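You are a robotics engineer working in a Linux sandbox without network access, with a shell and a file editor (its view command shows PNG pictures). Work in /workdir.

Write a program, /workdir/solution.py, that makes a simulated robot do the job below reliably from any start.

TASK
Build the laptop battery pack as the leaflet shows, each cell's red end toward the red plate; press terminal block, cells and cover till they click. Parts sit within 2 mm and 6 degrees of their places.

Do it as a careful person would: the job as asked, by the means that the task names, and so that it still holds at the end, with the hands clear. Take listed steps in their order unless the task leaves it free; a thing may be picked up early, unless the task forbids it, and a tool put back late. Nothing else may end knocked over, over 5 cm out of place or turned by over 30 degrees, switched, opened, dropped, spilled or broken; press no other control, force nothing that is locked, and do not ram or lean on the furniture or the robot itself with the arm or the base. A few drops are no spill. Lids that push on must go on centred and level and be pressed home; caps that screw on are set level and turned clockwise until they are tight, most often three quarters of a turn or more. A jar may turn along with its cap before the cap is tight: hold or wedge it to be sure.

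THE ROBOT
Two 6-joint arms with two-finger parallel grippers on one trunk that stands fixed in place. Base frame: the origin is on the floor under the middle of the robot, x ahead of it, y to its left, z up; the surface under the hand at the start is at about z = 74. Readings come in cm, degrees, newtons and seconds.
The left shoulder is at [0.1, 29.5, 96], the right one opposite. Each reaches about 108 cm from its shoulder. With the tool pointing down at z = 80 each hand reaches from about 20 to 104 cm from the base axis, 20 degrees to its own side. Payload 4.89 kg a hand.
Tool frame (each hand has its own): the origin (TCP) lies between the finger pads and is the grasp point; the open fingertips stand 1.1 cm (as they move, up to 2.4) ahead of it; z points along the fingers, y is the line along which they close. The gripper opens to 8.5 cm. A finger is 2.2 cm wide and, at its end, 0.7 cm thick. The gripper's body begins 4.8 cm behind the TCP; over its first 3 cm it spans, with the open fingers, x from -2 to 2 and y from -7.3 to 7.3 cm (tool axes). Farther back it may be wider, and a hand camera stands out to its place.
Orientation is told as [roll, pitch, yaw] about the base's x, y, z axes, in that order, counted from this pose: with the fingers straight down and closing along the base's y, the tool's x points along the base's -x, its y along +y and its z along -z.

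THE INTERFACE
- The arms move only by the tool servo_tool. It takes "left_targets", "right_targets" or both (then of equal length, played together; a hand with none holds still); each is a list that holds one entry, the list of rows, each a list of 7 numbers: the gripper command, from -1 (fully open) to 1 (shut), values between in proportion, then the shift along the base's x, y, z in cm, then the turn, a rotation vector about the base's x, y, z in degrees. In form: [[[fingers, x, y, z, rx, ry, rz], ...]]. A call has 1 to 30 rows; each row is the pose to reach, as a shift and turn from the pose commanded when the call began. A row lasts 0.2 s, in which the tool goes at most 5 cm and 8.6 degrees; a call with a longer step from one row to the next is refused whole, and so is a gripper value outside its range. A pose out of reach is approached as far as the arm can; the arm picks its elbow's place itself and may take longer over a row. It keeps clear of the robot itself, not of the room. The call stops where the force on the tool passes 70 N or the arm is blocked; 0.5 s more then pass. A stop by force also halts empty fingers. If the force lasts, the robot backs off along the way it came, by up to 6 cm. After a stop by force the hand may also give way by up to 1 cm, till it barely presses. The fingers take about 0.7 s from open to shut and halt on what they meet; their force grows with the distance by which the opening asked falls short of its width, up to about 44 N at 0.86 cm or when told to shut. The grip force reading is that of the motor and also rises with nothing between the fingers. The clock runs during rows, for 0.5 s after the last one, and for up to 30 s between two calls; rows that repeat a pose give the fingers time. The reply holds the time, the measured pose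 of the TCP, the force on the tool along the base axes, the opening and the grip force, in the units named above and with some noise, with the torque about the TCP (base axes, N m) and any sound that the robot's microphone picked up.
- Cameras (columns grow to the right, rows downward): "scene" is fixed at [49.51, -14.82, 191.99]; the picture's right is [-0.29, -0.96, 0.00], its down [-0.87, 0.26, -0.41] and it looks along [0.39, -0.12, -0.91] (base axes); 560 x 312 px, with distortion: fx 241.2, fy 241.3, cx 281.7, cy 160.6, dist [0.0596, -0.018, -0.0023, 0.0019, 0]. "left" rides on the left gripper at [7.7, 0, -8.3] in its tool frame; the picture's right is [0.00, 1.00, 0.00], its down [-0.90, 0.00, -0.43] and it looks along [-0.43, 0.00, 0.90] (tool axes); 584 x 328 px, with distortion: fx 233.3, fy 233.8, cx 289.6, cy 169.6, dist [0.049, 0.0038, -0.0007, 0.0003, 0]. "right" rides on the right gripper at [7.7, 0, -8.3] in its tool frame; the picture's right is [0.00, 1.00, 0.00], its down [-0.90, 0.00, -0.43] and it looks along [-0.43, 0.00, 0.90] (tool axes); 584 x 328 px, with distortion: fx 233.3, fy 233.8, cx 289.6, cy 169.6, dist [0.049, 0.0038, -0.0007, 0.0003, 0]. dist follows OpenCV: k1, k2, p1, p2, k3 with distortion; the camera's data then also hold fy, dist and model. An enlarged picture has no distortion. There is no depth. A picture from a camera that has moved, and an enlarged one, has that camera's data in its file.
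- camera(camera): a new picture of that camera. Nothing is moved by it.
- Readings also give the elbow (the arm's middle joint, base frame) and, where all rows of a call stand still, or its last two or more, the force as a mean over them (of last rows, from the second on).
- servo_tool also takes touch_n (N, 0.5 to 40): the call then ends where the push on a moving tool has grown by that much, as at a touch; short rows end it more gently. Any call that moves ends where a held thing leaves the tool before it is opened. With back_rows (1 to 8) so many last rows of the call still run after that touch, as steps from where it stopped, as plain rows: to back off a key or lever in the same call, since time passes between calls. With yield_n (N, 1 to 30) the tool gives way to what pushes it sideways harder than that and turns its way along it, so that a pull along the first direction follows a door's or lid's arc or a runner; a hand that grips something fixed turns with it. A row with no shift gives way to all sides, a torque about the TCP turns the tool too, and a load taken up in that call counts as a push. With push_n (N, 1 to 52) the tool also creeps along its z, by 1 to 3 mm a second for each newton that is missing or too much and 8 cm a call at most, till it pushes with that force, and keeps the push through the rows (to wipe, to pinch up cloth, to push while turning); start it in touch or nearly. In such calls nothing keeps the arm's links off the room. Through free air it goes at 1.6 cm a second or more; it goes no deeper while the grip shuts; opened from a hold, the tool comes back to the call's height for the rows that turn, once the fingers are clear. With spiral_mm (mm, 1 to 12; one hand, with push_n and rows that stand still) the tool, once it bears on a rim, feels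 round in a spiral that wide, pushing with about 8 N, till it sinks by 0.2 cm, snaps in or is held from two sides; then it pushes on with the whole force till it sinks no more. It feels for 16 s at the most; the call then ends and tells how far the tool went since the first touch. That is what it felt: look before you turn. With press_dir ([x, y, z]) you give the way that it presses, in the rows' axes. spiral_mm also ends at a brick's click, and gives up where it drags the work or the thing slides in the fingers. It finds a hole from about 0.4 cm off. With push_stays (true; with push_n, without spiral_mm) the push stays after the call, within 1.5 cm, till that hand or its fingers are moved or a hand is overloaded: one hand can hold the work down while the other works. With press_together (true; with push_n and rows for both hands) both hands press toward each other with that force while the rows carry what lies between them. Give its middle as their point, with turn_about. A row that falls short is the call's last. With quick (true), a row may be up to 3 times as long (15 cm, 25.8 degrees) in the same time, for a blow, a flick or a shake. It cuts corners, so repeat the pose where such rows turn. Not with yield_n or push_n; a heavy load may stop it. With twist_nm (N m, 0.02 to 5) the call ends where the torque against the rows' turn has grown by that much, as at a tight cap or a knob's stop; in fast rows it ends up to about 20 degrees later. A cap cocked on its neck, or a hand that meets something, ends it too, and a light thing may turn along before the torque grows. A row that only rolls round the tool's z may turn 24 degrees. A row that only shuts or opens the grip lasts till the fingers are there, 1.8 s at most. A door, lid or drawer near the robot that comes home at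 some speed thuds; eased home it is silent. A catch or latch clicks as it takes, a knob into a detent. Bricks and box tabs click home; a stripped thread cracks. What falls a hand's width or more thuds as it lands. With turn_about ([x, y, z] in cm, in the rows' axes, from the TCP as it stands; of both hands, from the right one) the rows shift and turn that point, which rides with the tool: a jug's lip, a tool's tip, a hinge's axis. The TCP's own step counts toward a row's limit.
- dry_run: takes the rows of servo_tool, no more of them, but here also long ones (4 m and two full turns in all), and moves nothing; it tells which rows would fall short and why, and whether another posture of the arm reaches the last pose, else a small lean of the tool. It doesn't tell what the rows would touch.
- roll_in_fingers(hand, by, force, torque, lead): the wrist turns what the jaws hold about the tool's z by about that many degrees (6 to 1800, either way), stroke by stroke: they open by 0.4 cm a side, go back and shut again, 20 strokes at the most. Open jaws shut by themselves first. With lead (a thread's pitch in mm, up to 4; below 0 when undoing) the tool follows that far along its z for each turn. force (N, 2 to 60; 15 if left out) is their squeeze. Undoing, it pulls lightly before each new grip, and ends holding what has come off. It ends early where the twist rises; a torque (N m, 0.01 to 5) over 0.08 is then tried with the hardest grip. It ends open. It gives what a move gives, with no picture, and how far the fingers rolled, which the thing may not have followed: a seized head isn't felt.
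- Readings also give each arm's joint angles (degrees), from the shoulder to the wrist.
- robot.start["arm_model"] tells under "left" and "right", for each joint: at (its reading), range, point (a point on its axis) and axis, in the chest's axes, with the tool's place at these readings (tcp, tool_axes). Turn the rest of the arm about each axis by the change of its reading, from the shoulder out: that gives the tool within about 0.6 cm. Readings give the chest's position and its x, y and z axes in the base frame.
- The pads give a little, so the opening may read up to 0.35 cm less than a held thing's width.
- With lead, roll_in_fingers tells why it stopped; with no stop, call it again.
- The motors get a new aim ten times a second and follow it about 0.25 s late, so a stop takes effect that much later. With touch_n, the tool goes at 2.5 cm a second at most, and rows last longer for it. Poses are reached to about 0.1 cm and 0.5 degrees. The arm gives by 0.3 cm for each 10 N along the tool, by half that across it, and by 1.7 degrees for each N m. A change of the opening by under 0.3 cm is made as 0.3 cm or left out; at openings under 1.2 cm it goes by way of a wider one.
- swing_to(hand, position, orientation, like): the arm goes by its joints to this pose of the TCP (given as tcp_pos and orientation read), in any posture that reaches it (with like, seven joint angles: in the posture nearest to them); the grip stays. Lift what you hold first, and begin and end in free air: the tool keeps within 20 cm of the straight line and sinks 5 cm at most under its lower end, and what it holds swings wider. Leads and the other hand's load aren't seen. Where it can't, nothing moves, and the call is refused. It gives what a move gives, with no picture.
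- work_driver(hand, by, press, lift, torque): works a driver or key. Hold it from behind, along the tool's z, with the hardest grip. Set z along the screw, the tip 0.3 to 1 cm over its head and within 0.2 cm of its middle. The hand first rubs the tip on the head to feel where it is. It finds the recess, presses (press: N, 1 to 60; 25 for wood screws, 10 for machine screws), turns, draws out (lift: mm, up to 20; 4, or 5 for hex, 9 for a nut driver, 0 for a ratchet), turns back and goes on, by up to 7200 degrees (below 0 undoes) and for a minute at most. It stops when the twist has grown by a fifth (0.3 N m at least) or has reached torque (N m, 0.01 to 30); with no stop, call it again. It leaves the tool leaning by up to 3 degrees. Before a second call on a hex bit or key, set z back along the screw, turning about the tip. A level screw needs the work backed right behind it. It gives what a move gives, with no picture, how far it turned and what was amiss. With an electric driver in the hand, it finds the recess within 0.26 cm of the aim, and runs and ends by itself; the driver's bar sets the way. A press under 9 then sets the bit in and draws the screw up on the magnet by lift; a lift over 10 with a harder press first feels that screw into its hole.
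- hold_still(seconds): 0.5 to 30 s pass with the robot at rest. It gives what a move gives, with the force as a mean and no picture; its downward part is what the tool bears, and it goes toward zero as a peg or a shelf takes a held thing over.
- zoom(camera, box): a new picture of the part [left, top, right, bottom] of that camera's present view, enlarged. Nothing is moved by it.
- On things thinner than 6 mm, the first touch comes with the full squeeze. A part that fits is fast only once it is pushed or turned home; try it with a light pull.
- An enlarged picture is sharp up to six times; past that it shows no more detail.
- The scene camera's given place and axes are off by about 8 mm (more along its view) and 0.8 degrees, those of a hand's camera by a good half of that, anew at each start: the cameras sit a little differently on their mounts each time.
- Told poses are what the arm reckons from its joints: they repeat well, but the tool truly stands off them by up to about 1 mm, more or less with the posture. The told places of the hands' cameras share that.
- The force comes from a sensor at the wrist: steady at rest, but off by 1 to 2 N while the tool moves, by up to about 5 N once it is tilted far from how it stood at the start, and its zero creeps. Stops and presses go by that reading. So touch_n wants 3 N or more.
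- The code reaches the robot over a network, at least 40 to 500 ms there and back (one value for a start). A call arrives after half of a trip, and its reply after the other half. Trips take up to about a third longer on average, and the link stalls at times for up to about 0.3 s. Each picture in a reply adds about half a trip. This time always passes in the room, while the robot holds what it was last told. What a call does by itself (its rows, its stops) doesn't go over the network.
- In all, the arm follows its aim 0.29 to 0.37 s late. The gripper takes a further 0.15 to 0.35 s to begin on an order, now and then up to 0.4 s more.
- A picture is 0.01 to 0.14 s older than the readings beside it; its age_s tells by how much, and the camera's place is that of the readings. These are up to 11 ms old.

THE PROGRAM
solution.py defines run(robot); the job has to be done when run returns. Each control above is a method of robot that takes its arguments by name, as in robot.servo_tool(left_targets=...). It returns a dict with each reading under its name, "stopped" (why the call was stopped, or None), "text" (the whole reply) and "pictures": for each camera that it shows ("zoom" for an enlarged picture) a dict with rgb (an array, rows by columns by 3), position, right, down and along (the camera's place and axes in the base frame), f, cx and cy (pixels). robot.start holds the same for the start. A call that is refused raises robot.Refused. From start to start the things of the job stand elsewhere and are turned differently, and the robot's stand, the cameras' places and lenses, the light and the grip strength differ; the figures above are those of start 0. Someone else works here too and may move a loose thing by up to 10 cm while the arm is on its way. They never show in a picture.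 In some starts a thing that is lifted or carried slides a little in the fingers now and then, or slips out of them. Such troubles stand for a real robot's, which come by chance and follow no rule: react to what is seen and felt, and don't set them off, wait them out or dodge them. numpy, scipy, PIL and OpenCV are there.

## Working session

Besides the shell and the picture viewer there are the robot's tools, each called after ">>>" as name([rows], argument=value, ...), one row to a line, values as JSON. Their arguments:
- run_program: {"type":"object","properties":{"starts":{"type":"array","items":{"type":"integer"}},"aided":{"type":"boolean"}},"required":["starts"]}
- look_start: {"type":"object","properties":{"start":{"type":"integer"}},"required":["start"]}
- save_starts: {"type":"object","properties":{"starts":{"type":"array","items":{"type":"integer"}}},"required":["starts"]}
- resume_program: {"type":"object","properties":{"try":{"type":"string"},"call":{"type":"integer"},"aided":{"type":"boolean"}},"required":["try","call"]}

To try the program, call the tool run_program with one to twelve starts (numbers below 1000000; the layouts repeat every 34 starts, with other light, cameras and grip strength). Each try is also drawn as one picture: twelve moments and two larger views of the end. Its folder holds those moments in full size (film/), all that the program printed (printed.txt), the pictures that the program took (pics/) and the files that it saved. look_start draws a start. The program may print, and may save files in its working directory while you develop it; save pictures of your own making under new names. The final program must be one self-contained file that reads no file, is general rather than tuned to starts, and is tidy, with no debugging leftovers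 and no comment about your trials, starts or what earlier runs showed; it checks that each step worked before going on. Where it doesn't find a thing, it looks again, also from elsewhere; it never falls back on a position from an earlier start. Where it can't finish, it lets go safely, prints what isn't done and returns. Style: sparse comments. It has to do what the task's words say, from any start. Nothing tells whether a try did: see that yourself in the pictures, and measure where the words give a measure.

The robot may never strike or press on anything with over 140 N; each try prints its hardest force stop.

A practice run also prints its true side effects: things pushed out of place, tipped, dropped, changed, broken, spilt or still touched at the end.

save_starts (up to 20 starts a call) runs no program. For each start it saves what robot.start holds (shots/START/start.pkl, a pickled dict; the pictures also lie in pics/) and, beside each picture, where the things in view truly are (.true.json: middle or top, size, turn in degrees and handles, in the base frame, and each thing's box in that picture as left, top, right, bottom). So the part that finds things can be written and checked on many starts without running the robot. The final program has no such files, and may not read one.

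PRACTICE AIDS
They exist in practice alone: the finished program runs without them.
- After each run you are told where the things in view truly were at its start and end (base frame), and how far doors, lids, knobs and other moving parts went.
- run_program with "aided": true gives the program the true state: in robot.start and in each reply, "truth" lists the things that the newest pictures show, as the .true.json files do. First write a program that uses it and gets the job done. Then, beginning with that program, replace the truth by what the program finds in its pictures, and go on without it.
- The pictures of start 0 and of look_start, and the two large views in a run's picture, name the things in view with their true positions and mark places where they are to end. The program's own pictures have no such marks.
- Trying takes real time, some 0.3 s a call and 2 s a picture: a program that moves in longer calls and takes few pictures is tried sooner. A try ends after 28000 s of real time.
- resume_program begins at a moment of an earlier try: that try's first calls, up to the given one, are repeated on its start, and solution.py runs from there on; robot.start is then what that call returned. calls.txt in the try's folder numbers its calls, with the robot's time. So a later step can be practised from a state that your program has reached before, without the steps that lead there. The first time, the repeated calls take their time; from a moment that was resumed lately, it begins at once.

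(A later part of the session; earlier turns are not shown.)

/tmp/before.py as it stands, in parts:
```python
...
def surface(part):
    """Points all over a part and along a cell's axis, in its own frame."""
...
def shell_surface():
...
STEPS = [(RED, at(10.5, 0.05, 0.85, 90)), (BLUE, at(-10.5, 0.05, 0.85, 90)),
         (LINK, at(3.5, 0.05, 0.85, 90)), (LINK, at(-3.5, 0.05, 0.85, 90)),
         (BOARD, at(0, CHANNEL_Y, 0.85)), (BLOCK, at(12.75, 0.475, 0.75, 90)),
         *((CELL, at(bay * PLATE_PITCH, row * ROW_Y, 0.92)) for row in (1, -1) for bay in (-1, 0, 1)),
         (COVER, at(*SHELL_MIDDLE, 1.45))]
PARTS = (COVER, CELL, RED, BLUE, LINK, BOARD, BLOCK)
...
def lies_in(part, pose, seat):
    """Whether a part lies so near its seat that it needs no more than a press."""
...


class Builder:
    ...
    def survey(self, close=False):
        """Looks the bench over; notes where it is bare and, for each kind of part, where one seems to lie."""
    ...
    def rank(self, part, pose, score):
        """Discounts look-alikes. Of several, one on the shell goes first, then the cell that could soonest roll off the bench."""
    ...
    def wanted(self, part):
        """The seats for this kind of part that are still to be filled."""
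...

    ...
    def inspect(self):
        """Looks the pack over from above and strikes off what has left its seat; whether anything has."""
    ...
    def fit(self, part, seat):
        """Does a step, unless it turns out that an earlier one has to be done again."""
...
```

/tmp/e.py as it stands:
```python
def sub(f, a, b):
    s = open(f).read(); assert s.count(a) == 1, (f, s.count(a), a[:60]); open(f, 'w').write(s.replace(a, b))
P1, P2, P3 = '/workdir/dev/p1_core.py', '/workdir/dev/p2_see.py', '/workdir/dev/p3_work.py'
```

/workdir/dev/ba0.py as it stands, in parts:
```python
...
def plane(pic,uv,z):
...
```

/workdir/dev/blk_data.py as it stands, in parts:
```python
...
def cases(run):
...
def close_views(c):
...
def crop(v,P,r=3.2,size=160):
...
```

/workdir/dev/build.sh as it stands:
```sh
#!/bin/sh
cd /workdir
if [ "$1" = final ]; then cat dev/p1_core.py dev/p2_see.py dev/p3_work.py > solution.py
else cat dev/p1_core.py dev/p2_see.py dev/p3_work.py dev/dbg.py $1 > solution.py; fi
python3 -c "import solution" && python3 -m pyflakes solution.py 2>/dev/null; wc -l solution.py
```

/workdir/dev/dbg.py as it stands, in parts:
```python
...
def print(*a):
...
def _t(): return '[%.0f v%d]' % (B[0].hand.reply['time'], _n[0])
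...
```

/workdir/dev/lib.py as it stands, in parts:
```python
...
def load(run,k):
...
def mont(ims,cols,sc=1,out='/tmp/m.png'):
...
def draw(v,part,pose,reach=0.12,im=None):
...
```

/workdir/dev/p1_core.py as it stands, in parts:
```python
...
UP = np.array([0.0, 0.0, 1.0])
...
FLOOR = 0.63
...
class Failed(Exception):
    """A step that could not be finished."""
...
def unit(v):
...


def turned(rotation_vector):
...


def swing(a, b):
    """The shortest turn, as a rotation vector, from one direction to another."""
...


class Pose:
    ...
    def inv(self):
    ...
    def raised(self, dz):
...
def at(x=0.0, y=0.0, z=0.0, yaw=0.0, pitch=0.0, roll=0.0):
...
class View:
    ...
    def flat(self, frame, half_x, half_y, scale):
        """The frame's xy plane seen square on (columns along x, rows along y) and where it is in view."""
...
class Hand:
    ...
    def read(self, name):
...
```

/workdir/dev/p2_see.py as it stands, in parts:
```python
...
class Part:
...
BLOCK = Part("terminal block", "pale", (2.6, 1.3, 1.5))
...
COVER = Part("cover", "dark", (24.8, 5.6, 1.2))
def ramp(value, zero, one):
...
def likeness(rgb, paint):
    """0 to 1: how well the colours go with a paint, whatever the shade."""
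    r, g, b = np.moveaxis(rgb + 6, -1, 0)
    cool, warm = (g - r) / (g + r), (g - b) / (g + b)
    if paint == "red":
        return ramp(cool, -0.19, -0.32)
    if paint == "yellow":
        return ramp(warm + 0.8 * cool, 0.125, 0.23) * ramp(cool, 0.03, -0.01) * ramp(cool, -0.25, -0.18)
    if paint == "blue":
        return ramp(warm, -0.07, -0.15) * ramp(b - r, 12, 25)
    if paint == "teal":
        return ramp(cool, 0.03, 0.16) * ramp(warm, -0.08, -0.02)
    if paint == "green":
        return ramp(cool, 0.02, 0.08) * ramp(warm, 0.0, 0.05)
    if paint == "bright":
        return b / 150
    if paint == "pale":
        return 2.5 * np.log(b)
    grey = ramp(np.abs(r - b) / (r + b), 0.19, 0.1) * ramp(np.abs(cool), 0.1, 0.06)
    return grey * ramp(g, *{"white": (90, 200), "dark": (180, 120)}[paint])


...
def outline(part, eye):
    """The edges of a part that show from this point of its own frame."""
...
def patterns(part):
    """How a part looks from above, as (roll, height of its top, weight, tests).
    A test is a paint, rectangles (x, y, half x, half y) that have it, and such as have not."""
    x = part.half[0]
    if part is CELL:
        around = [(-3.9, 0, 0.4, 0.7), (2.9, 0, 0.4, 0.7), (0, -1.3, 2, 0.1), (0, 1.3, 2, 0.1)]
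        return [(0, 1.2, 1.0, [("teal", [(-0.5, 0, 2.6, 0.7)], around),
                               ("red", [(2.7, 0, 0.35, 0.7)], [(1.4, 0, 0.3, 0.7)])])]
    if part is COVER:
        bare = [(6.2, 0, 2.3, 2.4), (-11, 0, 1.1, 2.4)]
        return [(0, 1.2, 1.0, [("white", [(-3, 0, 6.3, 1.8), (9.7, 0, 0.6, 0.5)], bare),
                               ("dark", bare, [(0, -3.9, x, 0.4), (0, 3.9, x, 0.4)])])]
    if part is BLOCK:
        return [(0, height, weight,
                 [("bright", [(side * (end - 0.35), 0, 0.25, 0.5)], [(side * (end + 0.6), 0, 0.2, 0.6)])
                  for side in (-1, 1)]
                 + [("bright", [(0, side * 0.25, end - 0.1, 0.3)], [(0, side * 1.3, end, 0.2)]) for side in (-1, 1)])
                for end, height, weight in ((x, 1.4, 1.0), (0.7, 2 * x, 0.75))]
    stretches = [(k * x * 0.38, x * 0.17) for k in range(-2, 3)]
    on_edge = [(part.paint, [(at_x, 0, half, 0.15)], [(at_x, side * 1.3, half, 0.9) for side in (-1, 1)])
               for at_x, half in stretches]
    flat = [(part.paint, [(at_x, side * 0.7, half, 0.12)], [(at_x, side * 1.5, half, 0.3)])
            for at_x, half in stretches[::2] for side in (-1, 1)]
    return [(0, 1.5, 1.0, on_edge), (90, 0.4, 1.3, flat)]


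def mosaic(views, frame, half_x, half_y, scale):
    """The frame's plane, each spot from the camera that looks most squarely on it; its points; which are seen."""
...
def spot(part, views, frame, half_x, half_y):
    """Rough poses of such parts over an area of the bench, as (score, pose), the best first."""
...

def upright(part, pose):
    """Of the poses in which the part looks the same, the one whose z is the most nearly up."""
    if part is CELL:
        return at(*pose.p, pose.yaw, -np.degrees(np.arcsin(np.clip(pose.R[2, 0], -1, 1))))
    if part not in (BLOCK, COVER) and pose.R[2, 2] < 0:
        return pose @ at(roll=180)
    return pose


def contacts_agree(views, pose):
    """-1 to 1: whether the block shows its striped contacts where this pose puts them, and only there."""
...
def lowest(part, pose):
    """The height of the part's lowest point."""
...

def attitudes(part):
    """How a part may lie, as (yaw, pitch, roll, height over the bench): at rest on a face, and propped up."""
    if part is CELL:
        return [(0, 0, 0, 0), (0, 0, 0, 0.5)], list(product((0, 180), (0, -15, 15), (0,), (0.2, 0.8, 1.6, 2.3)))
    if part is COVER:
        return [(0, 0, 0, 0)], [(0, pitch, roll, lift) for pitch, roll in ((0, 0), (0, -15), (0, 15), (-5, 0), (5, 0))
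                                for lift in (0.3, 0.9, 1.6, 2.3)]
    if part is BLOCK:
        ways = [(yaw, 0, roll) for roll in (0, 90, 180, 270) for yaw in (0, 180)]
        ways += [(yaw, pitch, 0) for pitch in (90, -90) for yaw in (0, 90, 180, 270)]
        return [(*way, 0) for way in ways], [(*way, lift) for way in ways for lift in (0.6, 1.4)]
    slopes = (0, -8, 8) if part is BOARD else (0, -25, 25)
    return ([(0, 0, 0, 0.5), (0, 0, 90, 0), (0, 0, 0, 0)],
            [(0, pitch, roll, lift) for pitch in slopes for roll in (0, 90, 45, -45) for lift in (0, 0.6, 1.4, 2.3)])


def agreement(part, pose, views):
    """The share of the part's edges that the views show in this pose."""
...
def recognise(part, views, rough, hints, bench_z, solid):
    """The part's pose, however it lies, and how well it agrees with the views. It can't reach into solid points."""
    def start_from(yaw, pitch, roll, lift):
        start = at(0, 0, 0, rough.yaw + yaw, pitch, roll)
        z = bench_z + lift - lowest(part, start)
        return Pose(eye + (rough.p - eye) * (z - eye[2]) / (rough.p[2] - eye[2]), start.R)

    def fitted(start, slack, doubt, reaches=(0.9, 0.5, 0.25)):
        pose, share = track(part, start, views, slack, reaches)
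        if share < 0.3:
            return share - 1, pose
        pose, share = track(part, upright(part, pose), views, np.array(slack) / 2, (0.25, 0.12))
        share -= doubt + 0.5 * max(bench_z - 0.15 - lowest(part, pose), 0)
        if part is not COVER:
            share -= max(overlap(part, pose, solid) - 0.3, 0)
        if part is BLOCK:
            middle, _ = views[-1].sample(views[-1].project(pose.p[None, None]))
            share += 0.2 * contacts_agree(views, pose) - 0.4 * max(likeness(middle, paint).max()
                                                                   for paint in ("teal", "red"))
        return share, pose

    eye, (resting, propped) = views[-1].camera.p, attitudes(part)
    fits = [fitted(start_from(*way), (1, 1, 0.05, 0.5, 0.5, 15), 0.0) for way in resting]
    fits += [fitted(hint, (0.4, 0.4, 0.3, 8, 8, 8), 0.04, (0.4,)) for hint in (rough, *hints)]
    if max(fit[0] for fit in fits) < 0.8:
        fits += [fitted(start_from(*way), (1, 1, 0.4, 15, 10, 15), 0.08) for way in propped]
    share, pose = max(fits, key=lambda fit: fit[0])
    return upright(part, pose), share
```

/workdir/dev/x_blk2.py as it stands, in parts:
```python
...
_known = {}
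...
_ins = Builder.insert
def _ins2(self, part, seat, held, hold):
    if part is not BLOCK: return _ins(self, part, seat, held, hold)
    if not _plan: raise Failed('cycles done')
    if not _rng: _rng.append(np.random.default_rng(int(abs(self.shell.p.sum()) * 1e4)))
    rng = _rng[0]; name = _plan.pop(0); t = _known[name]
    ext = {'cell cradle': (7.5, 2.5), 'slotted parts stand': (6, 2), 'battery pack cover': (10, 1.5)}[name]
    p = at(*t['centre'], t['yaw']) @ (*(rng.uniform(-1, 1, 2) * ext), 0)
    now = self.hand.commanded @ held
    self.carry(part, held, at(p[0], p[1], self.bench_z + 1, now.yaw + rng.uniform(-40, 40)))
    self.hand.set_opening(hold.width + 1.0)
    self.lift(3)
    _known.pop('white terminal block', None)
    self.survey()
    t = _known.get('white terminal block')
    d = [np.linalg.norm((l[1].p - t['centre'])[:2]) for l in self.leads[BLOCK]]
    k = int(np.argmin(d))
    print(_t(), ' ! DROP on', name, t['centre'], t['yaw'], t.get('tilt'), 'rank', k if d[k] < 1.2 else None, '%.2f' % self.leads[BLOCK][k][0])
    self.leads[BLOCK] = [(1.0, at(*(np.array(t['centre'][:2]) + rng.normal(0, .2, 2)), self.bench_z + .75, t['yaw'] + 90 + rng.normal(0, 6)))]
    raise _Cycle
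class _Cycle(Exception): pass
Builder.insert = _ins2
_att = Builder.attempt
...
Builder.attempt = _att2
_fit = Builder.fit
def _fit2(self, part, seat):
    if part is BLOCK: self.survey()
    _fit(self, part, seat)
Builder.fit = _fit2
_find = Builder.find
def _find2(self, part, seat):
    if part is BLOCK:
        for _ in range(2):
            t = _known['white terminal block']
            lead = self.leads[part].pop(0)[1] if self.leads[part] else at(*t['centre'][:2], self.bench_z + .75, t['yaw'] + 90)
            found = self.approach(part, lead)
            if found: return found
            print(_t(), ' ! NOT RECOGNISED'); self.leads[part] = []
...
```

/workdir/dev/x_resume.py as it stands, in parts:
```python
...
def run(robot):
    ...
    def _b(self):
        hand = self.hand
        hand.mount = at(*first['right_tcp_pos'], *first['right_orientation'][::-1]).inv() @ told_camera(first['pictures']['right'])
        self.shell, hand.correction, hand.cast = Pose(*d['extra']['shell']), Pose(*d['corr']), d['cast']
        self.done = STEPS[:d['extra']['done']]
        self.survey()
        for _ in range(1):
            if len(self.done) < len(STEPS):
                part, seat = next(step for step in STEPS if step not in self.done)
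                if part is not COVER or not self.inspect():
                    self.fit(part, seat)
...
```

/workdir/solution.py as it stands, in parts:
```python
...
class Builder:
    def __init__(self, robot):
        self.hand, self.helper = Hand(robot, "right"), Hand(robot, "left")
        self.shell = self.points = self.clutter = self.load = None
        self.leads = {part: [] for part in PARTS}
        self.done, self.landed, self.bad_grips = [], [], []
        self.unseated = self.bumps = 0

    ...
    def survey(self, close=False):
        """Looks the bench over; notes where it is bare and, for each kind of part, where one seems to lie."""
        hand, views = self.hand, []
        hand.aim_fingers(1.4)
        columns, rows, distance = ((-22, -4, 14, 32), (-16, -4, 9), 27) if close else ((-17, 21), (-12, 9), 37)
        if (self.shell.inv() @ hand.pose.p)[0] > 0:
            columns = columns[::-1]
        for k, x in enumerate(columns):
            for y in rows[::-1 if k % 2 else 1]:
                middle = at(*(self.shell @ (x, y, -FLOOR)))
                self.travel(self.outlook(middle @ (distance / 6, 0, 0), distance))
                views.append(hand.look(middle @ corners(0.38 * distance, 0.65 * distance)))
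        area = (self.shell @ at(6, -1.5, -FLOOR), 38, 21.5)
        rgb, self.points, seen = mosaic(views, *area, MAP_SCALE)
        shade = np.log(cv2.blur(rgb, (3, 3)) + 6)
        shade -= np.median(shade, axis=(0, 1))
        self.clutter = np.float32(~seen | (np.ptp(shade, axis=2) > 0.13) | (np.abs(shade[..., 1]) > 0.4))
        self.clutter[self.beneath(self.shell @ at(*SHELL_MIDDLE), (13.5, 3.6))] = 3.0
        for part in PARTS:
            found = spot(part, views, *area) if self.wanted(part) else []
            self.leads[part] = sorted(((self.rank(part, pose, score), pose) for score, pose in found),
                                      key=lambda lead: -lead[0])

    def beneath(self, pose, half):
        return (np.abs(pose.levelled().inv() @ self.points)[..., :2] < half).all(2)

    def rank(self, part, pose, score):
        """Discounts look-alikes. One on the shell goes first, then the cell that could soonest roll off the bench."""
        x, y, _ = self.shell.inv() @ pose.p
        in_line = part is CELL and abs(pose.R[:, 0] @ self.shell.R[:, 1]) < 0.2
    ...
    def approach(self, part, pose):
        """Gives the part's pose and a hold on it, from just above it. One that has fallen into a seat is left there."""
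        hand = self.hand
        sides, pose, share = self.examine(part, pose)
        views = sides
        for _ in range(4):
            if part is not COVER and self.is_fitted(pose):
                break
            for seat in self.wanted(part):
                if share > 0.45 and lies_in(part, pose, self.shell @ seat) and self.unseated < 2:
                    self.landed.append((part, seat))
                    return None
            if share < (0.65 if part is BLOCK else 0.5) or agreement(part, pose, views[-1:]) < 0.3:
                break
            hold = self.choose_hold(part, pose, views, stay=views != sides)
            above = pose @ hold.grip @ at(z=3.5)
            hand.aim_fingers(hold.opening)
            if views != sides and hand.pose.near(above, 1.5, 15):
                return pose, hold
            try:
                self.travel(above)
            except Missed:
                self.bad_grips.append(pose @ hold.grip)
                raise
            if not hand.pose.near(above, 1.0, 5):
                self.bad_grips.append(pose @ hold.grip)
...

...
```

```bash
cd /workdir && cat > /tmp/ed1.py <<'E'
exec(open('/tmp/e.py').read())
sub(P2, '''def attitudes(part):
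    """How a part may lie, as (yaw, pitch, roll, height over the bench): at rest on a face, and propped up."""
''', '''def edge_layers(view, frame, half, scale):
    """For directions 15 degrees apart: how clearly an edge runs that way near each spot of the frame's plane."""
    rgb, seen = view.flat(frame, half, half, scale)
    dy, dx = np.gradient(cv2.GaussianBlur(np.log(rgb + 6), (0, 0), 0.6), axis=(0, 1))
    along = np.array([np.abs(dx * np.cos(a) + dy * np.sin(a)).max(2) for a in np.radians(np.arange(0, 180, 15))])
    layers = np.float32(ramp(np.roll(along, 6, 0) - 2.5 * along, 0, 0.03) * seen)
    return np.array([cv2.GaussianBlur(cv2.dilate(layer, np.ones((3, 3))), (0, 0), 0.8) for layer in layers])


def search_block(views, rough, bench_z):
    """Tries the block's outline in every attitude and place around a rough one; gives the poses, the best first."""
    half, scale, middle = 5.0, 16, np.array([*rough.p[:2], bench_z + 1.5])
    shifts = np.array(list(product(*[np.arange(-1.2, 1.21, 0.16)] * 2, np.arange(-0.85, 0.9, 0.16))))
    ways = [(0, 90), *product(range(0, 180, 15), (0, -18, 18))]
    poses = [at(*middle, yaw, pitch, roll) for yaw in range(0, 180, 10) for roll, pitch in ways]
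    scores = np.zeros((len(poses), len(shifts)))
    for view in views:
        sight = view.camera.p - middle
        frame = Pose(middle, turned(swing(UP, unit(sight))))
        layers = edge_layers(view, frame, half, scale)
        size = layers.shape[1]
        offsets = np.round((shifts @ frame.R)[:, :2] * scale).astype(int) @ (1, size)
        for pose, score in zip(poses, scores):
            edges, seen = outline(BLOCK, pose.inv() @ view.camera.p), frame.inv() @ pose
            points, tangents = (np.concatenate([e[k] for e in edges]) @ seen.R.T for k in (2, 3))
            xy = points[:, :2] / (1 - points[:, 2:] / np.linalg.norm(sight))
            way = np.round(np.degrees(np.arctan2(tangents[:, 1], tangents[:, 0])) / 15) % 12
            index = (np.round((xy + half) * scale) @ (1, size) + way * size ** 2).astype(int)
            score += layers.ravel()[index[:, None] + offsets].mean(0) * (lowest(BLOCK, pose) + shifts[:, 2] > bench_z - 0.15)
    return [Pose(middle + shifts[scores[k].argmax()], poses[k].R) for k in np.argsort(-scores.max(1))]


def attitudes(part):
    """How a part may lie, as (yaw, pitch, roll, height over the bench): at rest on a face, and propped up."""
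''')
sub(P2, '''        return [(*way, 0) for way in ways], [(*way, lift) for way in ways for lift in (0.6, 1.4)]
''', '''        return [(*way, 0) for way in ways], []
''')
sub(P2, '''    if max(fit[0] for fit in fits) < 0.8:
''', '''    if part is BLOCK and max(fit[0] for fit in fits) < 1.0:
        fits += [fitted(pose @ at(yaw=yaw, roll=roll), (0.2, 0.2, 0.2, 6, 6, 6), 0.04, (0.25,))
                 for pose in search_block(views, rough, bench_z)[:4] for yaw in (0, 180) for roll in (0, 180)]
    if max(fit[0] for fit in fits) < 0.8:
''')
E
python3 /tmp/ed1.py
cat > dev/t_blk.py <<'E'
exec(open('/workdir/dev/blk_data.py').read().split("if __name__")[0])
import time,sys,warnings; warnings.filterwarnings('ignore')
def solid(sh): return sh@np.concatenate([shell_surface()]+[seat@surface(part) for part,seat in STEPS[:5]])
if __name__=='__main__':
    rng=np.random.default_rng(1)
    for i,c in enumerate(cases('045')):
        vs=close_views(c); sh=Pose(*vs[0].d['extra']['shell'])
        rough=at(*(c['c'][:2]+rng.uniform(-.7,.7,2)),74.75,rng.uniform(0,180))
        t=time.time(); p1,s1=recognise(BLOCK,vs[:1],rough,[],sh.p[2]-FLOOR,solid(sh)); p,s=recognise(BLOCK,vs,rough,[p1],sh.p[2]-FLOOR,solid(sh))
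        print(i,c['run'][-3:],'%.0fs'%(time.time()-t),'one: %.2f/%.1f two: %.2f/%.2f'%(s1,np.linalg.norm(p1.p-c['c']),s,np.linalg.norm(p.p-c['c'])),'tilt %.0f vs'%p.tilt, c['line'].split(']')[2].split()[1],'contacts %.1f'%contacts_agree(vs,p),'agree %.2f'%agreement(BLOCK,p,vs[-1:]))
E
python3 dev/t_blk.py
for d in runs/0[1-4]*_start*; do [ -f $d/log.txt ] && awk -v d=$d '/=====/{p=($0~/terminal/)} p && / rec2 /{s=$0; sub(/.*\) /,"",s); split(s,a," "); if (a[1]<0.65) print d, $2, a[1]}' $d/log.txt; done | grep -v 045_ | tr '\n' ';'
```

```text
0 148 4s one: 0.97/0.2 two: 1.03/0.12 tilt 95 vs 99 contacts 1.0 agree 0.97
1 170 4s one: 0.86/0.3 two: 0.93/0.04 tilt 90 vs 90 contacts 0.5 agree 0.84
2 170 2s one: 1.14/0.1 two: 1.13/0.09 tilt 90 vs 90 contacts 1.0 agree 0.95
3 170 4s one: 0.94/0.6 two: 0.75/0.08 tilt 90 vs 90 contacts 0.0 agree 0.82
4 170 2s one: 1.05/0.1 two: 1.01/0.10 tilt 1 vs 0 contacts 1.0 agree 0.84
5 170 4s one: 0.95/0.1 two: 0.91/0.03 tilt 0 vs 0 contacts 1.0 agree 0.75
6 245 1s one: 1.10/0.1 two: 1.13/0.17 tilt 89 vs 90 contacts 1.0 agree 0.97
7 245 4s one: 0.86/0.6 two: 0.97/0.13 tilt 0 vs 0 contacts 1.0 agree 0.92
8 245 2s one: 1.12/0.1 two: 1.07/0.13 tilt 90 vs 90 contacts 1.0 agree 0.87
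9 287 4s one: 1.05/0.1 two: 0.86/0.11 tilt 179 vs 180 contacts 0.5 agree 0.73
10 287 4s one: 0.88/0.2 two: 0.95/0.02 tilt 69 vs 69 contacts 0.5 agree 0.90
11 287 4s one: 0.89/0.1 two: 0.91/0.06 tilt 1 vs 0 contacts 1.0 agree 0.78
12 287 5s one: 0.85/0.1 two: 0.93/0.09 tilt 179 vs 180 contacts 0.5 agree 0.87
13 287 2s one: 1.14/0.1 two: 1.13/0.07 tilt 0 vs 0 contacts 1.0 agree 0.98
14 362 4s one: 0.83/0.3 two: 0.85/0.07 tilt 119 vs 121 contacts 0.0 agree 0.85
15 362 2s one: 0.93/0.1 two: 1.04/0.08 tilt 179 vs 180 contacts 0.5 agree 0.95
16 362 4s one: 0.93/0.8 two: 0.94/0.07 tilt 2 vs 0 contacts 1.0 agree 0.88
17 362 4s one: 0.72/0.2 two: 0.73/0.08 tilt 117 vs 119 contacts 0.0 agree 0.73
18 434 4s one: 0.62/0.6 two: 0.98/0.10 tilt 0 vs 0 contacts 1.0 agree 0.84
19 434 4s one: 1.01/0.2 two: 1.01/0.10 tilt 2 vs 0 contacts 1.0 agree 0.84
20 434 4s one: 0.80/1.3 two: 1.00/0.14 tilt 89 vs 90 contacts 1.0 agree 0.89
runs/012_start0 v47] -0.72;runs/012_start0 v49] -0.72;runs/012_start0 v51] 0.30;runs/012_start13 v41] 0.38;runs/012_start13 v47] 0.58;runs/012_start13 v50] 0.33;runs/012_start13 v52] 0.34;runs/012_start13 v54] 0.31;runs/020_start5 v48] 0.46;runs/021_start12 v72] 0.48;runs/021_start13 v62] 0.61;runs/021_start13 v64] 0.48;runs/021_start13 v70] 0.62;runs/021_start13 v72] 0.39;runs/021_start13 v74] 0.42;runs/021_start13 v88] 0.61;runs/021_start13 v90] 0.63;runs/021_start13 v92] 0.49;runs/021_start13 v94] 0.44;runs/021_start13 v96] 0.61;runs/021_start13 v98] 0.27;runs/021_start13 v112] 0.59;runs/021_start13 v114] 0.44;runs/021_start13 v116] 0.47;runs/021_start13 v118] 0.44;runs/021_start13 v120] 0.47;runs/021_start13 v122] 0.22;runs/023_start1 v109] 0.19;runs/023_start1 v111] 0.47;runs/023_start1 v117] 0.49;runs/023_start1 v119] 0.47;runs/023_start1 v121] 0.24;runs/023_start1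 v135] 0.21;runs/023_start1 v137] 0.29;runs/023_start1 v139] 0.44;runs/023_start1 v141] 0.46;runs/023_start1 v143] 0.57;runs/023_start1 v145] 0.24;runs/023_start1 v159] 0.21;runs/023_start1 v161] 0.42;runs/023_start1 v163] 0.29;runs/023_start1 v166] 0.46;runs/023_start1 v168] 0.43;runs/024_start5 v16] 0.25;runs/024_start5 v18] 0.42;runs/024_start5 v24] 0.35;runs/030_start39 v91] 0.39;runs/030_start39 v97] 0.15;runs/030_start39 v99] 0.14;runs/030_start39 v105] 0.20;runs/030_start39 v107] 0.41;runs/030_start39 v109] 0.30;runs/030_start39 v111] 0.31;runs/030_start39 v125] 0.45;runs/030_start39 v127] 0.29;runs/030_start39 v129] 0.32;runs/030_start39 v137] 0.38;runs/030_start39 v139] 0.14;runs/030_start39 v145] 0.47;runs/030_start39 v147] 0.33;runs/030_start39 v149] 0.34;runs/030_start39 v151] 0.60;
```

```bash
cd /workdir && for d in runs/0[1-4]*_start*; do [ -f $d/log.txt ] && awk -v d=$d '/=====/{p=($0~/terminal/)} p && / rec2 /{s=$0; sub(/.*\) /,"",s); split(s,a," "); if (a[1]<0.65) print d, $2, a[1]}' $d/log.txt; done | grep -v 045_ | tr -d 'v]' > /tmp/neg.txt
cat > dev/t_neg.py <<'E'
exec(open('/workdir/dev/t_blk.py').read().split("if __name__=='__main__':\n    rng")[0])
from multiprocessing import Pool
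def one(l):
    d,n,old=l.split(); R=d.split('/')[1]; n=int(n)
    vs=[load(R,n-1),load(R,n)]
    e=vs[1].d['extra']
    if 'rough' not in e or 'shell' not in e: return None
    sh=Pose(*e['shell']); rough=Pose(*e['rough'])
    p,s=recognise(BLOCK,vs,rough,[],sh.p[2]-FLOOR,solid(sh))
    im=draw(vs[1],BLOCK,p); v=copy(vs[1]); v.rgb=im
    t=crop(v,p.p,3,150).copy(); cv2.putText(t,'%.2f %s'%(s,old),(2,14),0,.5,(255,0,0),2)
    return s,R,n,old,t,contacts_agree(vs,p),[agreement(BLOCK,p,[v]) for v in vs]
if __name__=='__main__':
    out=sorted([r for r in Pool(2).map(one,open('/tmp/neg.txt').read().strip().split('\n')) if r],key=lambda r:-r[0])
    for r in out[:18]: print('%.2f'%r[0],*r[1:4],'%.1f'%r[5],np.round(r[6],2))
    mont([r[4] for r in out[:18]],9)
E
OMP_NUM_THREADS=1 python3 dev/t_neg.py
```

```text
0.98 021_start13 70 0.62 0.5 [0.94 0.87]
0.96 021_start13 62 0.61 0.5 [0.92 0.87]
0.96 021_start13 88 0.61 0.5 [0.9  0.87]
0.96 021_start13 112 0.59 0.5 [0.92 0.84]
0.65 012_start13 52 0.34 0.0 [0.83 0.51]
0.60 030_start39 151 0.60 0.0 [0.67 0.42]
0.60 021_start12 72 0.48 0.0 [0.79 0.45]
0.59 023_start1 139 0.44 0.0 [0.53 0.58]
0.59 021_start13 116 0.47 0.0 [0.63 0.61]
0.58 012_start13 47 0.58 0.0 [0.33 0.82]
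0.58 021_start13 94 0.44 0.0 [0.49 0.82]
0.58 021_start13 92 0.49 0.0 [0.77 0.45]
0.58 023_start1 163 0.29 0.0 [0.59 0.52]
0.57 021_start13 120 0.47 0.0 [0.77 0.56]
0.57 024_start5 16 0.25 0.0 [0.72 0.48]
0.56 012_start13 41 0.38 -0.1 [0.56 0.6 ]
0.56 021_start13 74 0.42 0.0 [0.7  0.53]
0.56 023_start1 111 0.47 0.0 [0.51 0.65]
```

View /tmp/m.png

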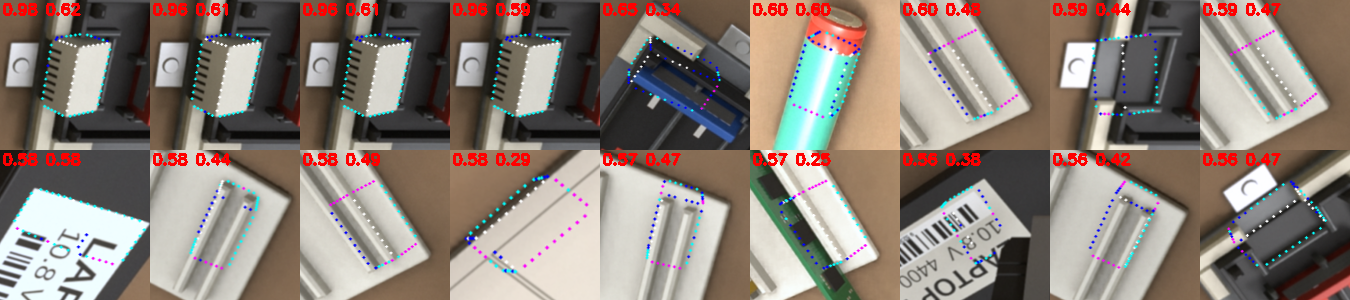

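```bash
cd /workdir && cat > /tmp/ed2.py <<'E'
exec(open('/tmp/e.py').read())
sub(P2, '''def upright(part, pose):''', '''def changes(before, views, frame, half_x, half_y):
    """Places that look different than they did from the same outlooks, as (score, pose), the strongest first."""
    (old, points, seen), (new, _, also) = (mosaic(v, frame.raised(1.5), half_x, half_y, 7) for v in (before, views))
    change = np.abs(cv2.blur(np.log((new + 6) / (old + 6)), (2, 2))).max(2)
    change = cv2.GaussianBlur(np.float32(ramp(change, 0.05, 0.15) * (seen & also)), (0, 0), 6)
    found = []
    while change.max() > 0.15 and len(found) < 6:
        place = points[np.unravel_index(change.argmax(), change.shape)]
        found.append((float(change.max()), at(*place[:2], frame.p[2] + BLOCK.half[2])))
        change[np.linalg.norm(points - place, axis=2) < 3] = 0
    return found


def upright(part, pose):''')
E
python3 /tmp/ed2.py
cat > dev/t_chg.py <<'E'
exec(open('/workdir/dev/blk_data.py').read().split("if __name__")[0])
for i,c in enumerate(cases('045')):
    S=[load(c['run'],k) for k in range(c['n']-3,c['n']+1)]; 
    first=min(k['prev'] for k in cases('045') if k['run']==c['run'])
    Bf=[load(c['run'],k) for k in range(first-3,first+1)]; sh=Pose(*S[0].d['extra']['shell'])
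    F=changes(Bf,S,sh@at(6,-1.5,-FLOOR),38,21.5)
    print(i,c['run'][-3:],' '.join('%.2f/%.1f'%(s,np.linalg.norm((p.p-c['c'])[:2])) for s,p in F))
E
python3 dev/t_chg.py
```

```text
0 148 0.94/33.0 0.85/0.7 0.55/17.4 0.51/19.0 0.40/15.5 0.35/27.8
1 170 1.00/25.9 1.00/33.4 1.00/21.9 1.00/27.2 1.00/36.0 1.00/19.4
2 170 0.93/0.7 0.83/2.7 0.71/46.1 0.66/29.3 0.63/36.6 0.61/36.3
3 170 1.00/14.8 1.00/17.6 1.00/20.5 1.00/25.0 1.00/28.1 1.00/11.7
4 170 0.93/31.6 0.85/15.3 0.83/1.0 0.73/31.7 0.51/2.1 0.48/15.9
5 170 0.93/29.3 0.91/24.9 0.72/31.0 0.70/0.3 0.45/28.2 0.32/9.3
6 245 0.94/0.5 0.83/12.0 0.56/23.7 0.52/28.3 0.49/24.3 0.47/16.9
7 245 0.84/25.7 0.70/0.8 0.48/15.3 0.43/2.2 0.36/11.9 0.33/17.1
8 245 0.89/0.7 0.85/4.4 0.43/19.6 0.38/19.1 0.26/23.3 0.26/17.0
9 287 0.94/15.0 0.79/0.9 0.60/23.8 0.54/21.7 0.43/19.6 0.43/26.3
10 287 0.90/15.5 0.65/29.8 0.64/26.5 0.63/0.5 0.62/31.9 0.61/38.4
11 287 0.91/2.2 0.91/11.4 0.90/1.9 0.83/2.3 0.81/6.1 0.79/23.4
12 287 0.89/0.4 0.84/15.0 0.72/37.2 0.72/54.2 0.71/61.0 0.71/44.6
13 287 0.99/24.1 0.92/36.9 0.91/34.7 0.90/33.1 0.88/39.9 0.88/55.3
14 362 1.00/34.1 0.88/31.8 0.88/37.0 0.86/0.5 0.86/24.8 0.86/34.7
15 362 0.96/0.4 0.93/14.0 0.45/3.3 0.42/20.7 0.40/2.8 0.39/19.8
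16 362 0.83/51.5 0.82/55.4 0.82/28.7 0.80/56.5 0.80/54.7 0.78/0.9
17 362 0.86/9.9 0.57/28.9 0.53/24.4 0.52/43.6 0.51/38.6 0.50/34.5
18 434 0.95/11.7 0.68/0.2 0.46/10.1 0.38/13.8 0.38/19.1 0.36/21.0
19 434 0.98/12.2 0.86/0.8 0.64/12.6 0.50/15.2 0.49/17.8 0.48/9.2
20 434 0.88/11.2 0.87/0.3 0.57/23.5 0.50/19.6 0.44/19.8 0.40/32.6
```

```bash
cd /workdir && cat > /tmp/c2.py <<'E'
exec(open('/workdir/dev/blk_data.py').read().split("if __name__")[0])
C=cases('045'); T=[]
for i in (1,11,13,16,17,0):
    c=C[i]
    S=[load(c['run'],k) for k in range(c['n']-3,c['n']+1)]; 
    first=min(k['prev'] for k in C if k['run']==c['run'])
    Bf=[load(c['run'],k) for k in range(first-3,first+1)]; sh=Pose(*S[0].d['extra']['shell'])
    fr=(sh@at(6,-1.5,-FLOOR)).raised(1.5)
    a,b=(mosaic(v,fr,38,21.5,6)[0] for v in (Bf,S))
    T.append((128+400*np.log((b+6)/(a+6)))[::-1])
    print(i,[(round(float(np.linalg.norm(v.camera.p-min(Bf,key=lambda w:np.linalg.norm(w.camera.p-v.camera.p)).camera.p)),2)) for v in S])
mont(T,3)
E
python3 /tmp/c2.py
```

```text
1 [0.07, 0.13, 0.14, 0.12]
11 [0.11, 0.08, 0.23, 0.09]
13 [0.08, 0.12, 0.1, 0.12]
16 [0.12, 0.09, 0.03, 0.1]
17 [0.06, 0.09, 0.03, 0.13]
0 [0.05, 0.05, 0.09, 0.06]
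```

View /tmp/m.png

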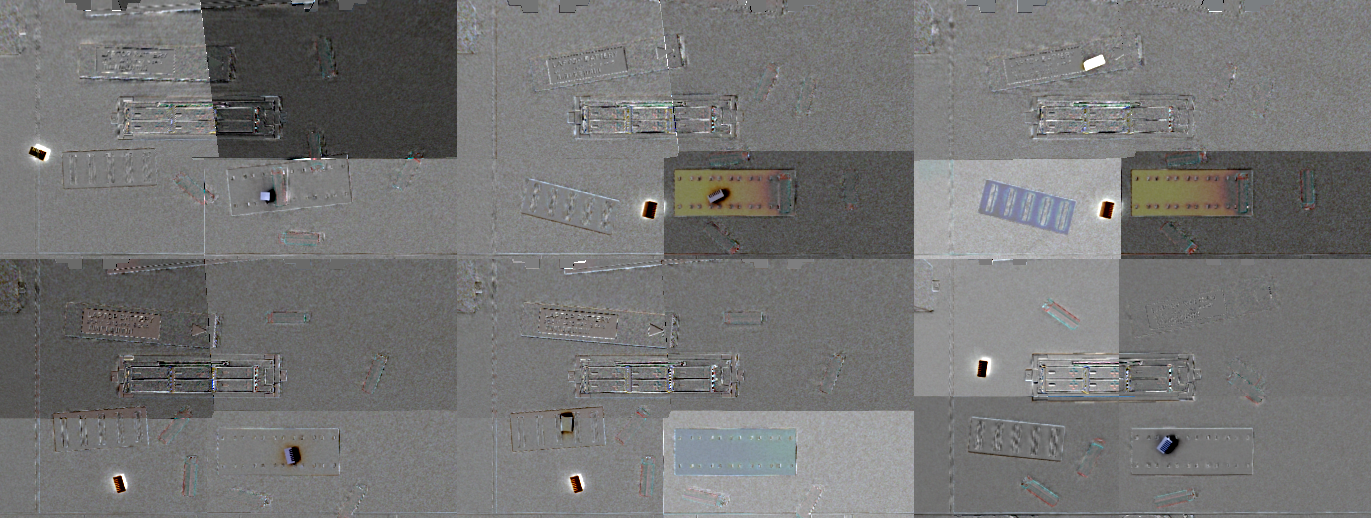

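```bash
cd /workdir && cat > /tmp/ed3.py <<'E'
exec(open('/tmp/e.py').read())
sub(P2, '''    change = np.abs(cv2.blur(np.log((new + 6) / (old + 6)), (2, 2))).max(2)
    change = cv2.GaussianBlur(np.float32(ramp(change, 0.05, 0.15) * (seen & also)), (0, 0), 6)
''', '''    ratio = np.uint8(np.clip(128 + 200 * np.log((new + 6) / (old + 6)), 0, 255))
    # The wide median takes out differences in exposure, the narrow one thin edges.
    change = cv2.absdiff(cv2.medianBlur(ratio, 5), cv2.medianBlur(ratio, 41)).max(2)
    change = cv2.GaussianBlur(np.float32(ramp(change / 200, 0.05, 0.15) * (seen & also)), (0, 0), 6)
''')
E
python3 /tmp/ed3.py; python3 dev/t_chg.py
```

```text
0 148 0.83/33.0 0.78/0.7 0.16/12.7 0.16/17.0
1 170 0.85/38.4 0.65/0.4 0.44/33.1 0.37/10.3 0.29/40.3 0.22/17.6
2 170 0.91/0.6 0.80/2.8 0.43/45.0 0.27/27.8 0.25/50.8 0.24/35.3
3 170 0.85/41.8 0.82/0.4 0.61/7.6 0.60/30.1 0.50/40.8 0.43/12.0
4 170 0.92/31.4 0.85/15.3 0.68/0.8 0.67/31.8 0.34/14.3 0.31/32.1
5 170 0.91/29.2 0.85/25.0 0.67/31.1 0.64/0.4 0.32/28.0 0.16/26.1
6 245 0.85/0.3 0.85/12.1 0.23/28.7
7 245 0.85/25.6 0.61/0.2 0.20/15.4 0.15/2.8
8 245 0.85/4.5 0.84/0.8 0.21/19.1
9 287 0.85/15.0 0.73/0.4 0.41/23.9 0.27/21.8 0.26/12.0 0.21/19.8
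10 287 0.85/15.5 0.47/0.7 0.32/18.5 0.28/19.9 0.21/2.4
11 287 0.86/11.4 0.72/0.5 0.39/8.3 0.36/8.4 0.33/9.6 0.19/17.5
12 287 0.84/14.8 0.78/0.4 0.25/17.8 0.19/27.2 0.18/23.6
13 287 0.88/24.2 0.68/0.2 0.52/18.3 0.50/23.1 0.39/26.2 0.27/7.8
14 362 0.81/33.9 0.81/0.5 0.31/19.7 0.17/45.3 0.16/43.1
15 362 0.84/0.2 0.82/14.1 0.22/20.2
16 362 0.81/28.7 0.75/0.6 0.24/17.7 0.18/25.8 0.17/20.1
17 362 0.81/10.1 0.37/1.5 0.27/1.5 0.18/19.5
18 434 0.82/11.9 0.68/0.1
19 434 0.82/12.2 0.76/0.7 0.27/17.6 0.20/20.2 0.15/9.5
20 434 0.83/0.3 0.82/11.2 0.24/4.3 0.21/24.8 0.18/21.9 0.16/33.4
```

```bash
cd /workdir && cat > /tmp/ed4.py <<'E'
exec(open('/tmp/e.py').read())
sub(P2, "(seen & also)), (0, 0), 6)", "(seen & also)), (0, 0), 7)")
sub(P2, "np.arange(-1.2, 1.21, 0.16)", "np.arange(-1.44, 1.45, 0.16)")
sub(P2, "half, scale, middle = 5.0, 16,", "half, scale, middle = 5.5, 16,")
sub(P2, '''            score += layers.ravel()[index[:, None] + offsets].mean(0) * (lowest(BLOCK, pose) + shifts[:, 2] > bench_z - 0.15)
''', '''            above_bench = lowest(BLOCK, pose) + shifts[:, 2] > bench_z - 0.15
            score += layers.ravel()[index[:, None] + offsets].mean(0) * above_bench
''')
sub(P2, '''    if paint == "pale":''', '''    if paint == "whiter":
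        return ramp(warm, 0.1, 0.0) * ramp(g, 100, 150)
    if paint == "pale":''')
sub(P2, '''        return [(0, height, weight,
                 [("bright", [(side * (end - 0.35), 0, 0.25, 0.5)], [(side * (end + 0.6), 0, 0.2, 0.6)])
                  for side in (-1, 1)]
                 + [("bright", [(0, side * 0.25, end - 0.1, 0.3)], [(0, side * 1.3, end, 0.2)]) for side in (-1, 1)])
                for end, height, weight in ((x, 1.4, 1.0), (0.7, 2 * x, 0.75))]
''', '''        return [(0, height, weight * trust,
                 [(colour, [(side * (end - 0.35), 0, 0.25, 0.5)], [(side * (end + 0.6), 0, 0.2, 0.6)])
                  for side in (-1, 1)]
                 + [(colour, [(0, side * 0.25, end - 0.1, 0.3)], [(0, side * 1.3, end, 0.2)]) for side in (-1, 1)])
                for end, height, weight in ((x, 1.4, 1.0), (0.7, 2 * x, 0.75))
                for colour, trust in (("bright", 1.0), ("whiter", 0.85))]
''')
sub(P2, '''for paint in ("teal", "red"))''', '''for paint in ("teal", "red", "blue"))''')
E
python3 /tmp/ed4.py; python3 dev/t_chg.py | awk 'NR==11||NR==18'
cat > dev/t_sp2.py <<'E'
exec(open('/workdir/dev/blk_data.py').read().split("if __name__")[0])
def ranks(S,sh,c,ndone):
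    b=Builder.__new__(Builder); b.shell=sh; b.done=STEPS[:ndone]; b.landed=[]; b.leads={p:[] for p in PARTS}
    area=(sh@at(6,-1.5,-FLOOR),38,21.5)
    b.leads[COVER]=spot(COVER,S,*area)
    L=sorted(((b.rank(BLOCK,p,s),p) for s,p in spot(BLOCK,S,*area)),key=lambda l:-l[0])
    d=[np.linalg.norm((p.p-c)[:2]) for s,p in L]; k=int(np.argmin(d))
    return ('#%d %.2f'%(k,L[k][0]) if d[k]<1.3 else 'none')+' other %.2f'%max(s for (s,p),e in zip(L,d) if e>2.5)
for i,c in enumerate(cases('045')):
    S=[load(c['run'],k) for k in range(c['n']-3,c['n']+1)]; sh=Pose(*S[0].d['extra']['shell'])
    print(i,c['line'].split('DROP on')[1].split('[')[0][-7:],c['c'][2],ranks(S,sh,c['c'],5),end=' | ')
print()
for d in sorted(glob.glob('/workdir/runs/03[17]_start*')+glob.glob('/workdir/runs/043_start*')):
    R=d.split('/')[-1]; T=open(d+'/log.txt').read()
    n=int(re.search(r' v(\d+)\] survey',T).group(1)); S=[load(R,k) for k in range(n-3,n+1)]; sh=Pose(*S[0].d['extra']['shell'])
    m=re.search(r'rec1 \((\S+) (\S+) ',T.split('===== 5')[1]); c=sh@(float(m.group(1)),float(m.group(2)),0)
    print(R[9:],ranks(S,sh,c,0),end=' | ')
E
python3 dev/t_sp2.py
```

```text
10 287 0.77/15.5 0.42/0.4 0.29/18.5 0.24/19.9
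17 362 0.71/10.1 0.30/1.4 0.21/1.7 0.15/19.5
0 cradle  75.4 #0 0.52 other 0.39 | 1 cradle  75.8 none other 0.43 | 2  stand  74.6 #0 0.85 other 0.47 | 3 cradle  75.1 #0 0.76 other 0.43 | 4  stand  75.8 none other 0.46 | 5  cover  76.0 #5 0.36 other 0.46 | 6 cradle  74.6 #0 0.89 other 0.51 | 7  stand  75.8 none other 0.52 | 8 cradle  74.6 #0 1.00 other 0.52 | 9 cradle  75.2 #0 0.61 other 0.59 | 10  stand  75.4 #0 0.61 other 0.57 | 11 cradle  75.2 #0 0.58 other 0.58 | 12  stand  74.7 #0 1.05 other 0.52 | 13  cover  76.0 #0 0.61 other 0.54 | 14 cradle  75.4 #0 0.69 other 0.60 | 15  stand  74.7 #0 1.13 other 0.56 | 16 cradle  75.2 none other 0.55 | 17  stand  75.4 none other 0.60 | 18  stand  75.8 none other 0.51 | 19 cradle  75.2 #0 0.52 other 0.48 | 20  stand  74.6 #0 0.76 other 0.47 | 
69 #0 0.92 other 0.59 | 70 #0 1.05 other 0.59 | 71 #0 1.05 other 0.61 | 72 #0 0.88 other 0.66 | 75 #0 0.93 other 0.59 | 76 #0 1.06 other 0.55 | 77 #0 0.92 other 0.62 | 80 #0 0.83 other 0.60 | 81 #0 0.79 other 0.52 | 82 #0 0.87 other 0.57 | 83 #0 0.94 other 0.59 | 86 #0 0.92 other 0.61 | 102 #0 0.71 other 0.58 | 104 #0 0.94 other 0.49 | 107 #0 0.50 other 0.48 | 108 #0 1.05 other 0.69 | 109 #0 0.83 other 0.66 | 112 #0 0.80 other 0.59 | 113 #0 1.02 other 0.55 | 118 #0 0.96 other 0.68 | 119 #0 0.98 other 0.64 | 121 #0 0.88 other 0.60 | 133 #0 0.96 other 0.57 | 31 #0 0.98 other 0.53 | 46 #0 0.89 other 0.57 | 63 #0 0.88 other 0.62 | 65 #0 1.02 other 0.67 | 99 #0 0.81 other 0.59 | 
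```

```bash
cd /workdir && cat > /tmp/ed5.py <<'E'
exec(open('/tmp/e.py').read())
sub(P3, "self.shell = self.points = self.clutter = self.load = None", "self.shell = self.points = self.clutter = self.load = self.before = None")
sub(P3, '''                                      key=lambda lead: -lead[0])

    def beneath''', '''                                      key=lambda lead: -lead[0])
        if self.before and not close and self.wanted(BLOCK):
            # The block hardly stands out on the stand, the cradle or the cover's label.
            self.leads[BLOCK] += [(0.5 + 0.35 * score, pose) for score, pose in changes(self.before, views, *area)
                                  if self.clutter[self.beneath(pose, 0.6)].mean() > 0.3]
        return views

    def beneath''')
sub(P3, '''        views = sides
        for _ in range(4):''', '''        views, sure = sides, 0.68 if part is BLOCK else 0.5
        for _ in range(4):''')
sub(P3, "if share > 0.45 and lies_in(", "if share > sure - 0.05 and lies_in(")
sub(P3, "if share < (0.65 if part is BLOCK else 0.5) or agreement", "if share < sure or agreement")
sub(P3, '''            if part is not COVER or not self.inspect():''', '''            if part is BLOCK:
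                self.before = self.survey()
            if part is not COVER or not self.inspect():''')
E
python3 /tmp/ed5.py
python3 - <<'E'
s=open('/workdir/dev/x_blk2.py').read()
a=s.index("    _known.pop('white terminal block', None)"); b=s.index("Builder.insert = _ins2")
s=s[:a]+"    print(_t(), ' ! DROP on', name)\n    self.leads[BLOCK] = []\n    raise _Cycle\nclass _Cycle(Exception): pass\n"+s[b:s.index("_fit = Builder.fit")]
s=s.replace("    if not _plan: raise Failed('cycles done')\n","    if not _plan:\n        _ins(self, part, seat, held, hold); return\n")
s+='''
_fit = Builder.fit
def _fit2(self, part, seat):
    _fit(self, part, seat)
    if part is BLOCK: raise Failed('cycles done')
Builder.fit = _fit2
def _att2(self, *a):
    while True:
        try:
            if _att(self, *a): return True
        except _Cycle: self.bad_grips = []
Builder.attempt = _att2
'''
open('/workdir/dev/x_blk3.py','w').write(s)
E
cat > dev/rep2.sh <<'E'
#!/bin/sh
# one line per start: the course of a drop test
for d in /workdir/runs/$1_start*; do printf "%s: " ${d##*start}; awk '/=====/{printf "\n  %s%s ", $4, substr($5,1,4)} /DROP/{printf "DROP(%s) ", $NF=="cradle"||$NF=="stand"||$NF=="cover"?$NF:""} / survey /{printf "S "} / rec1 /{printf "e "} / hold /{printf "%s ", $(NF-2)} /trying again/{s=$0; sub(/ - trying again/,"",s); sub(/^the (terminal block|cell|cover|link plate|plus plate|minus plate|protection board) /,"",s); printf "<%s> ", s} /Stopped|No click|left its/{printf "%s ", substr($0,1,60)}' $d/log.txt | grep -vE '^  [0-9]+[a-z]+ (S )?e fit $' | tr -d '\n'; echo; done
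E
chmod +x dev/rep2.sh; dev/build.sh dev/x_blk3.py; awk 'length>120' dev/p[123]_{core,see,work}.py 2>/dev/null
```

```text
1801 solution.py
```

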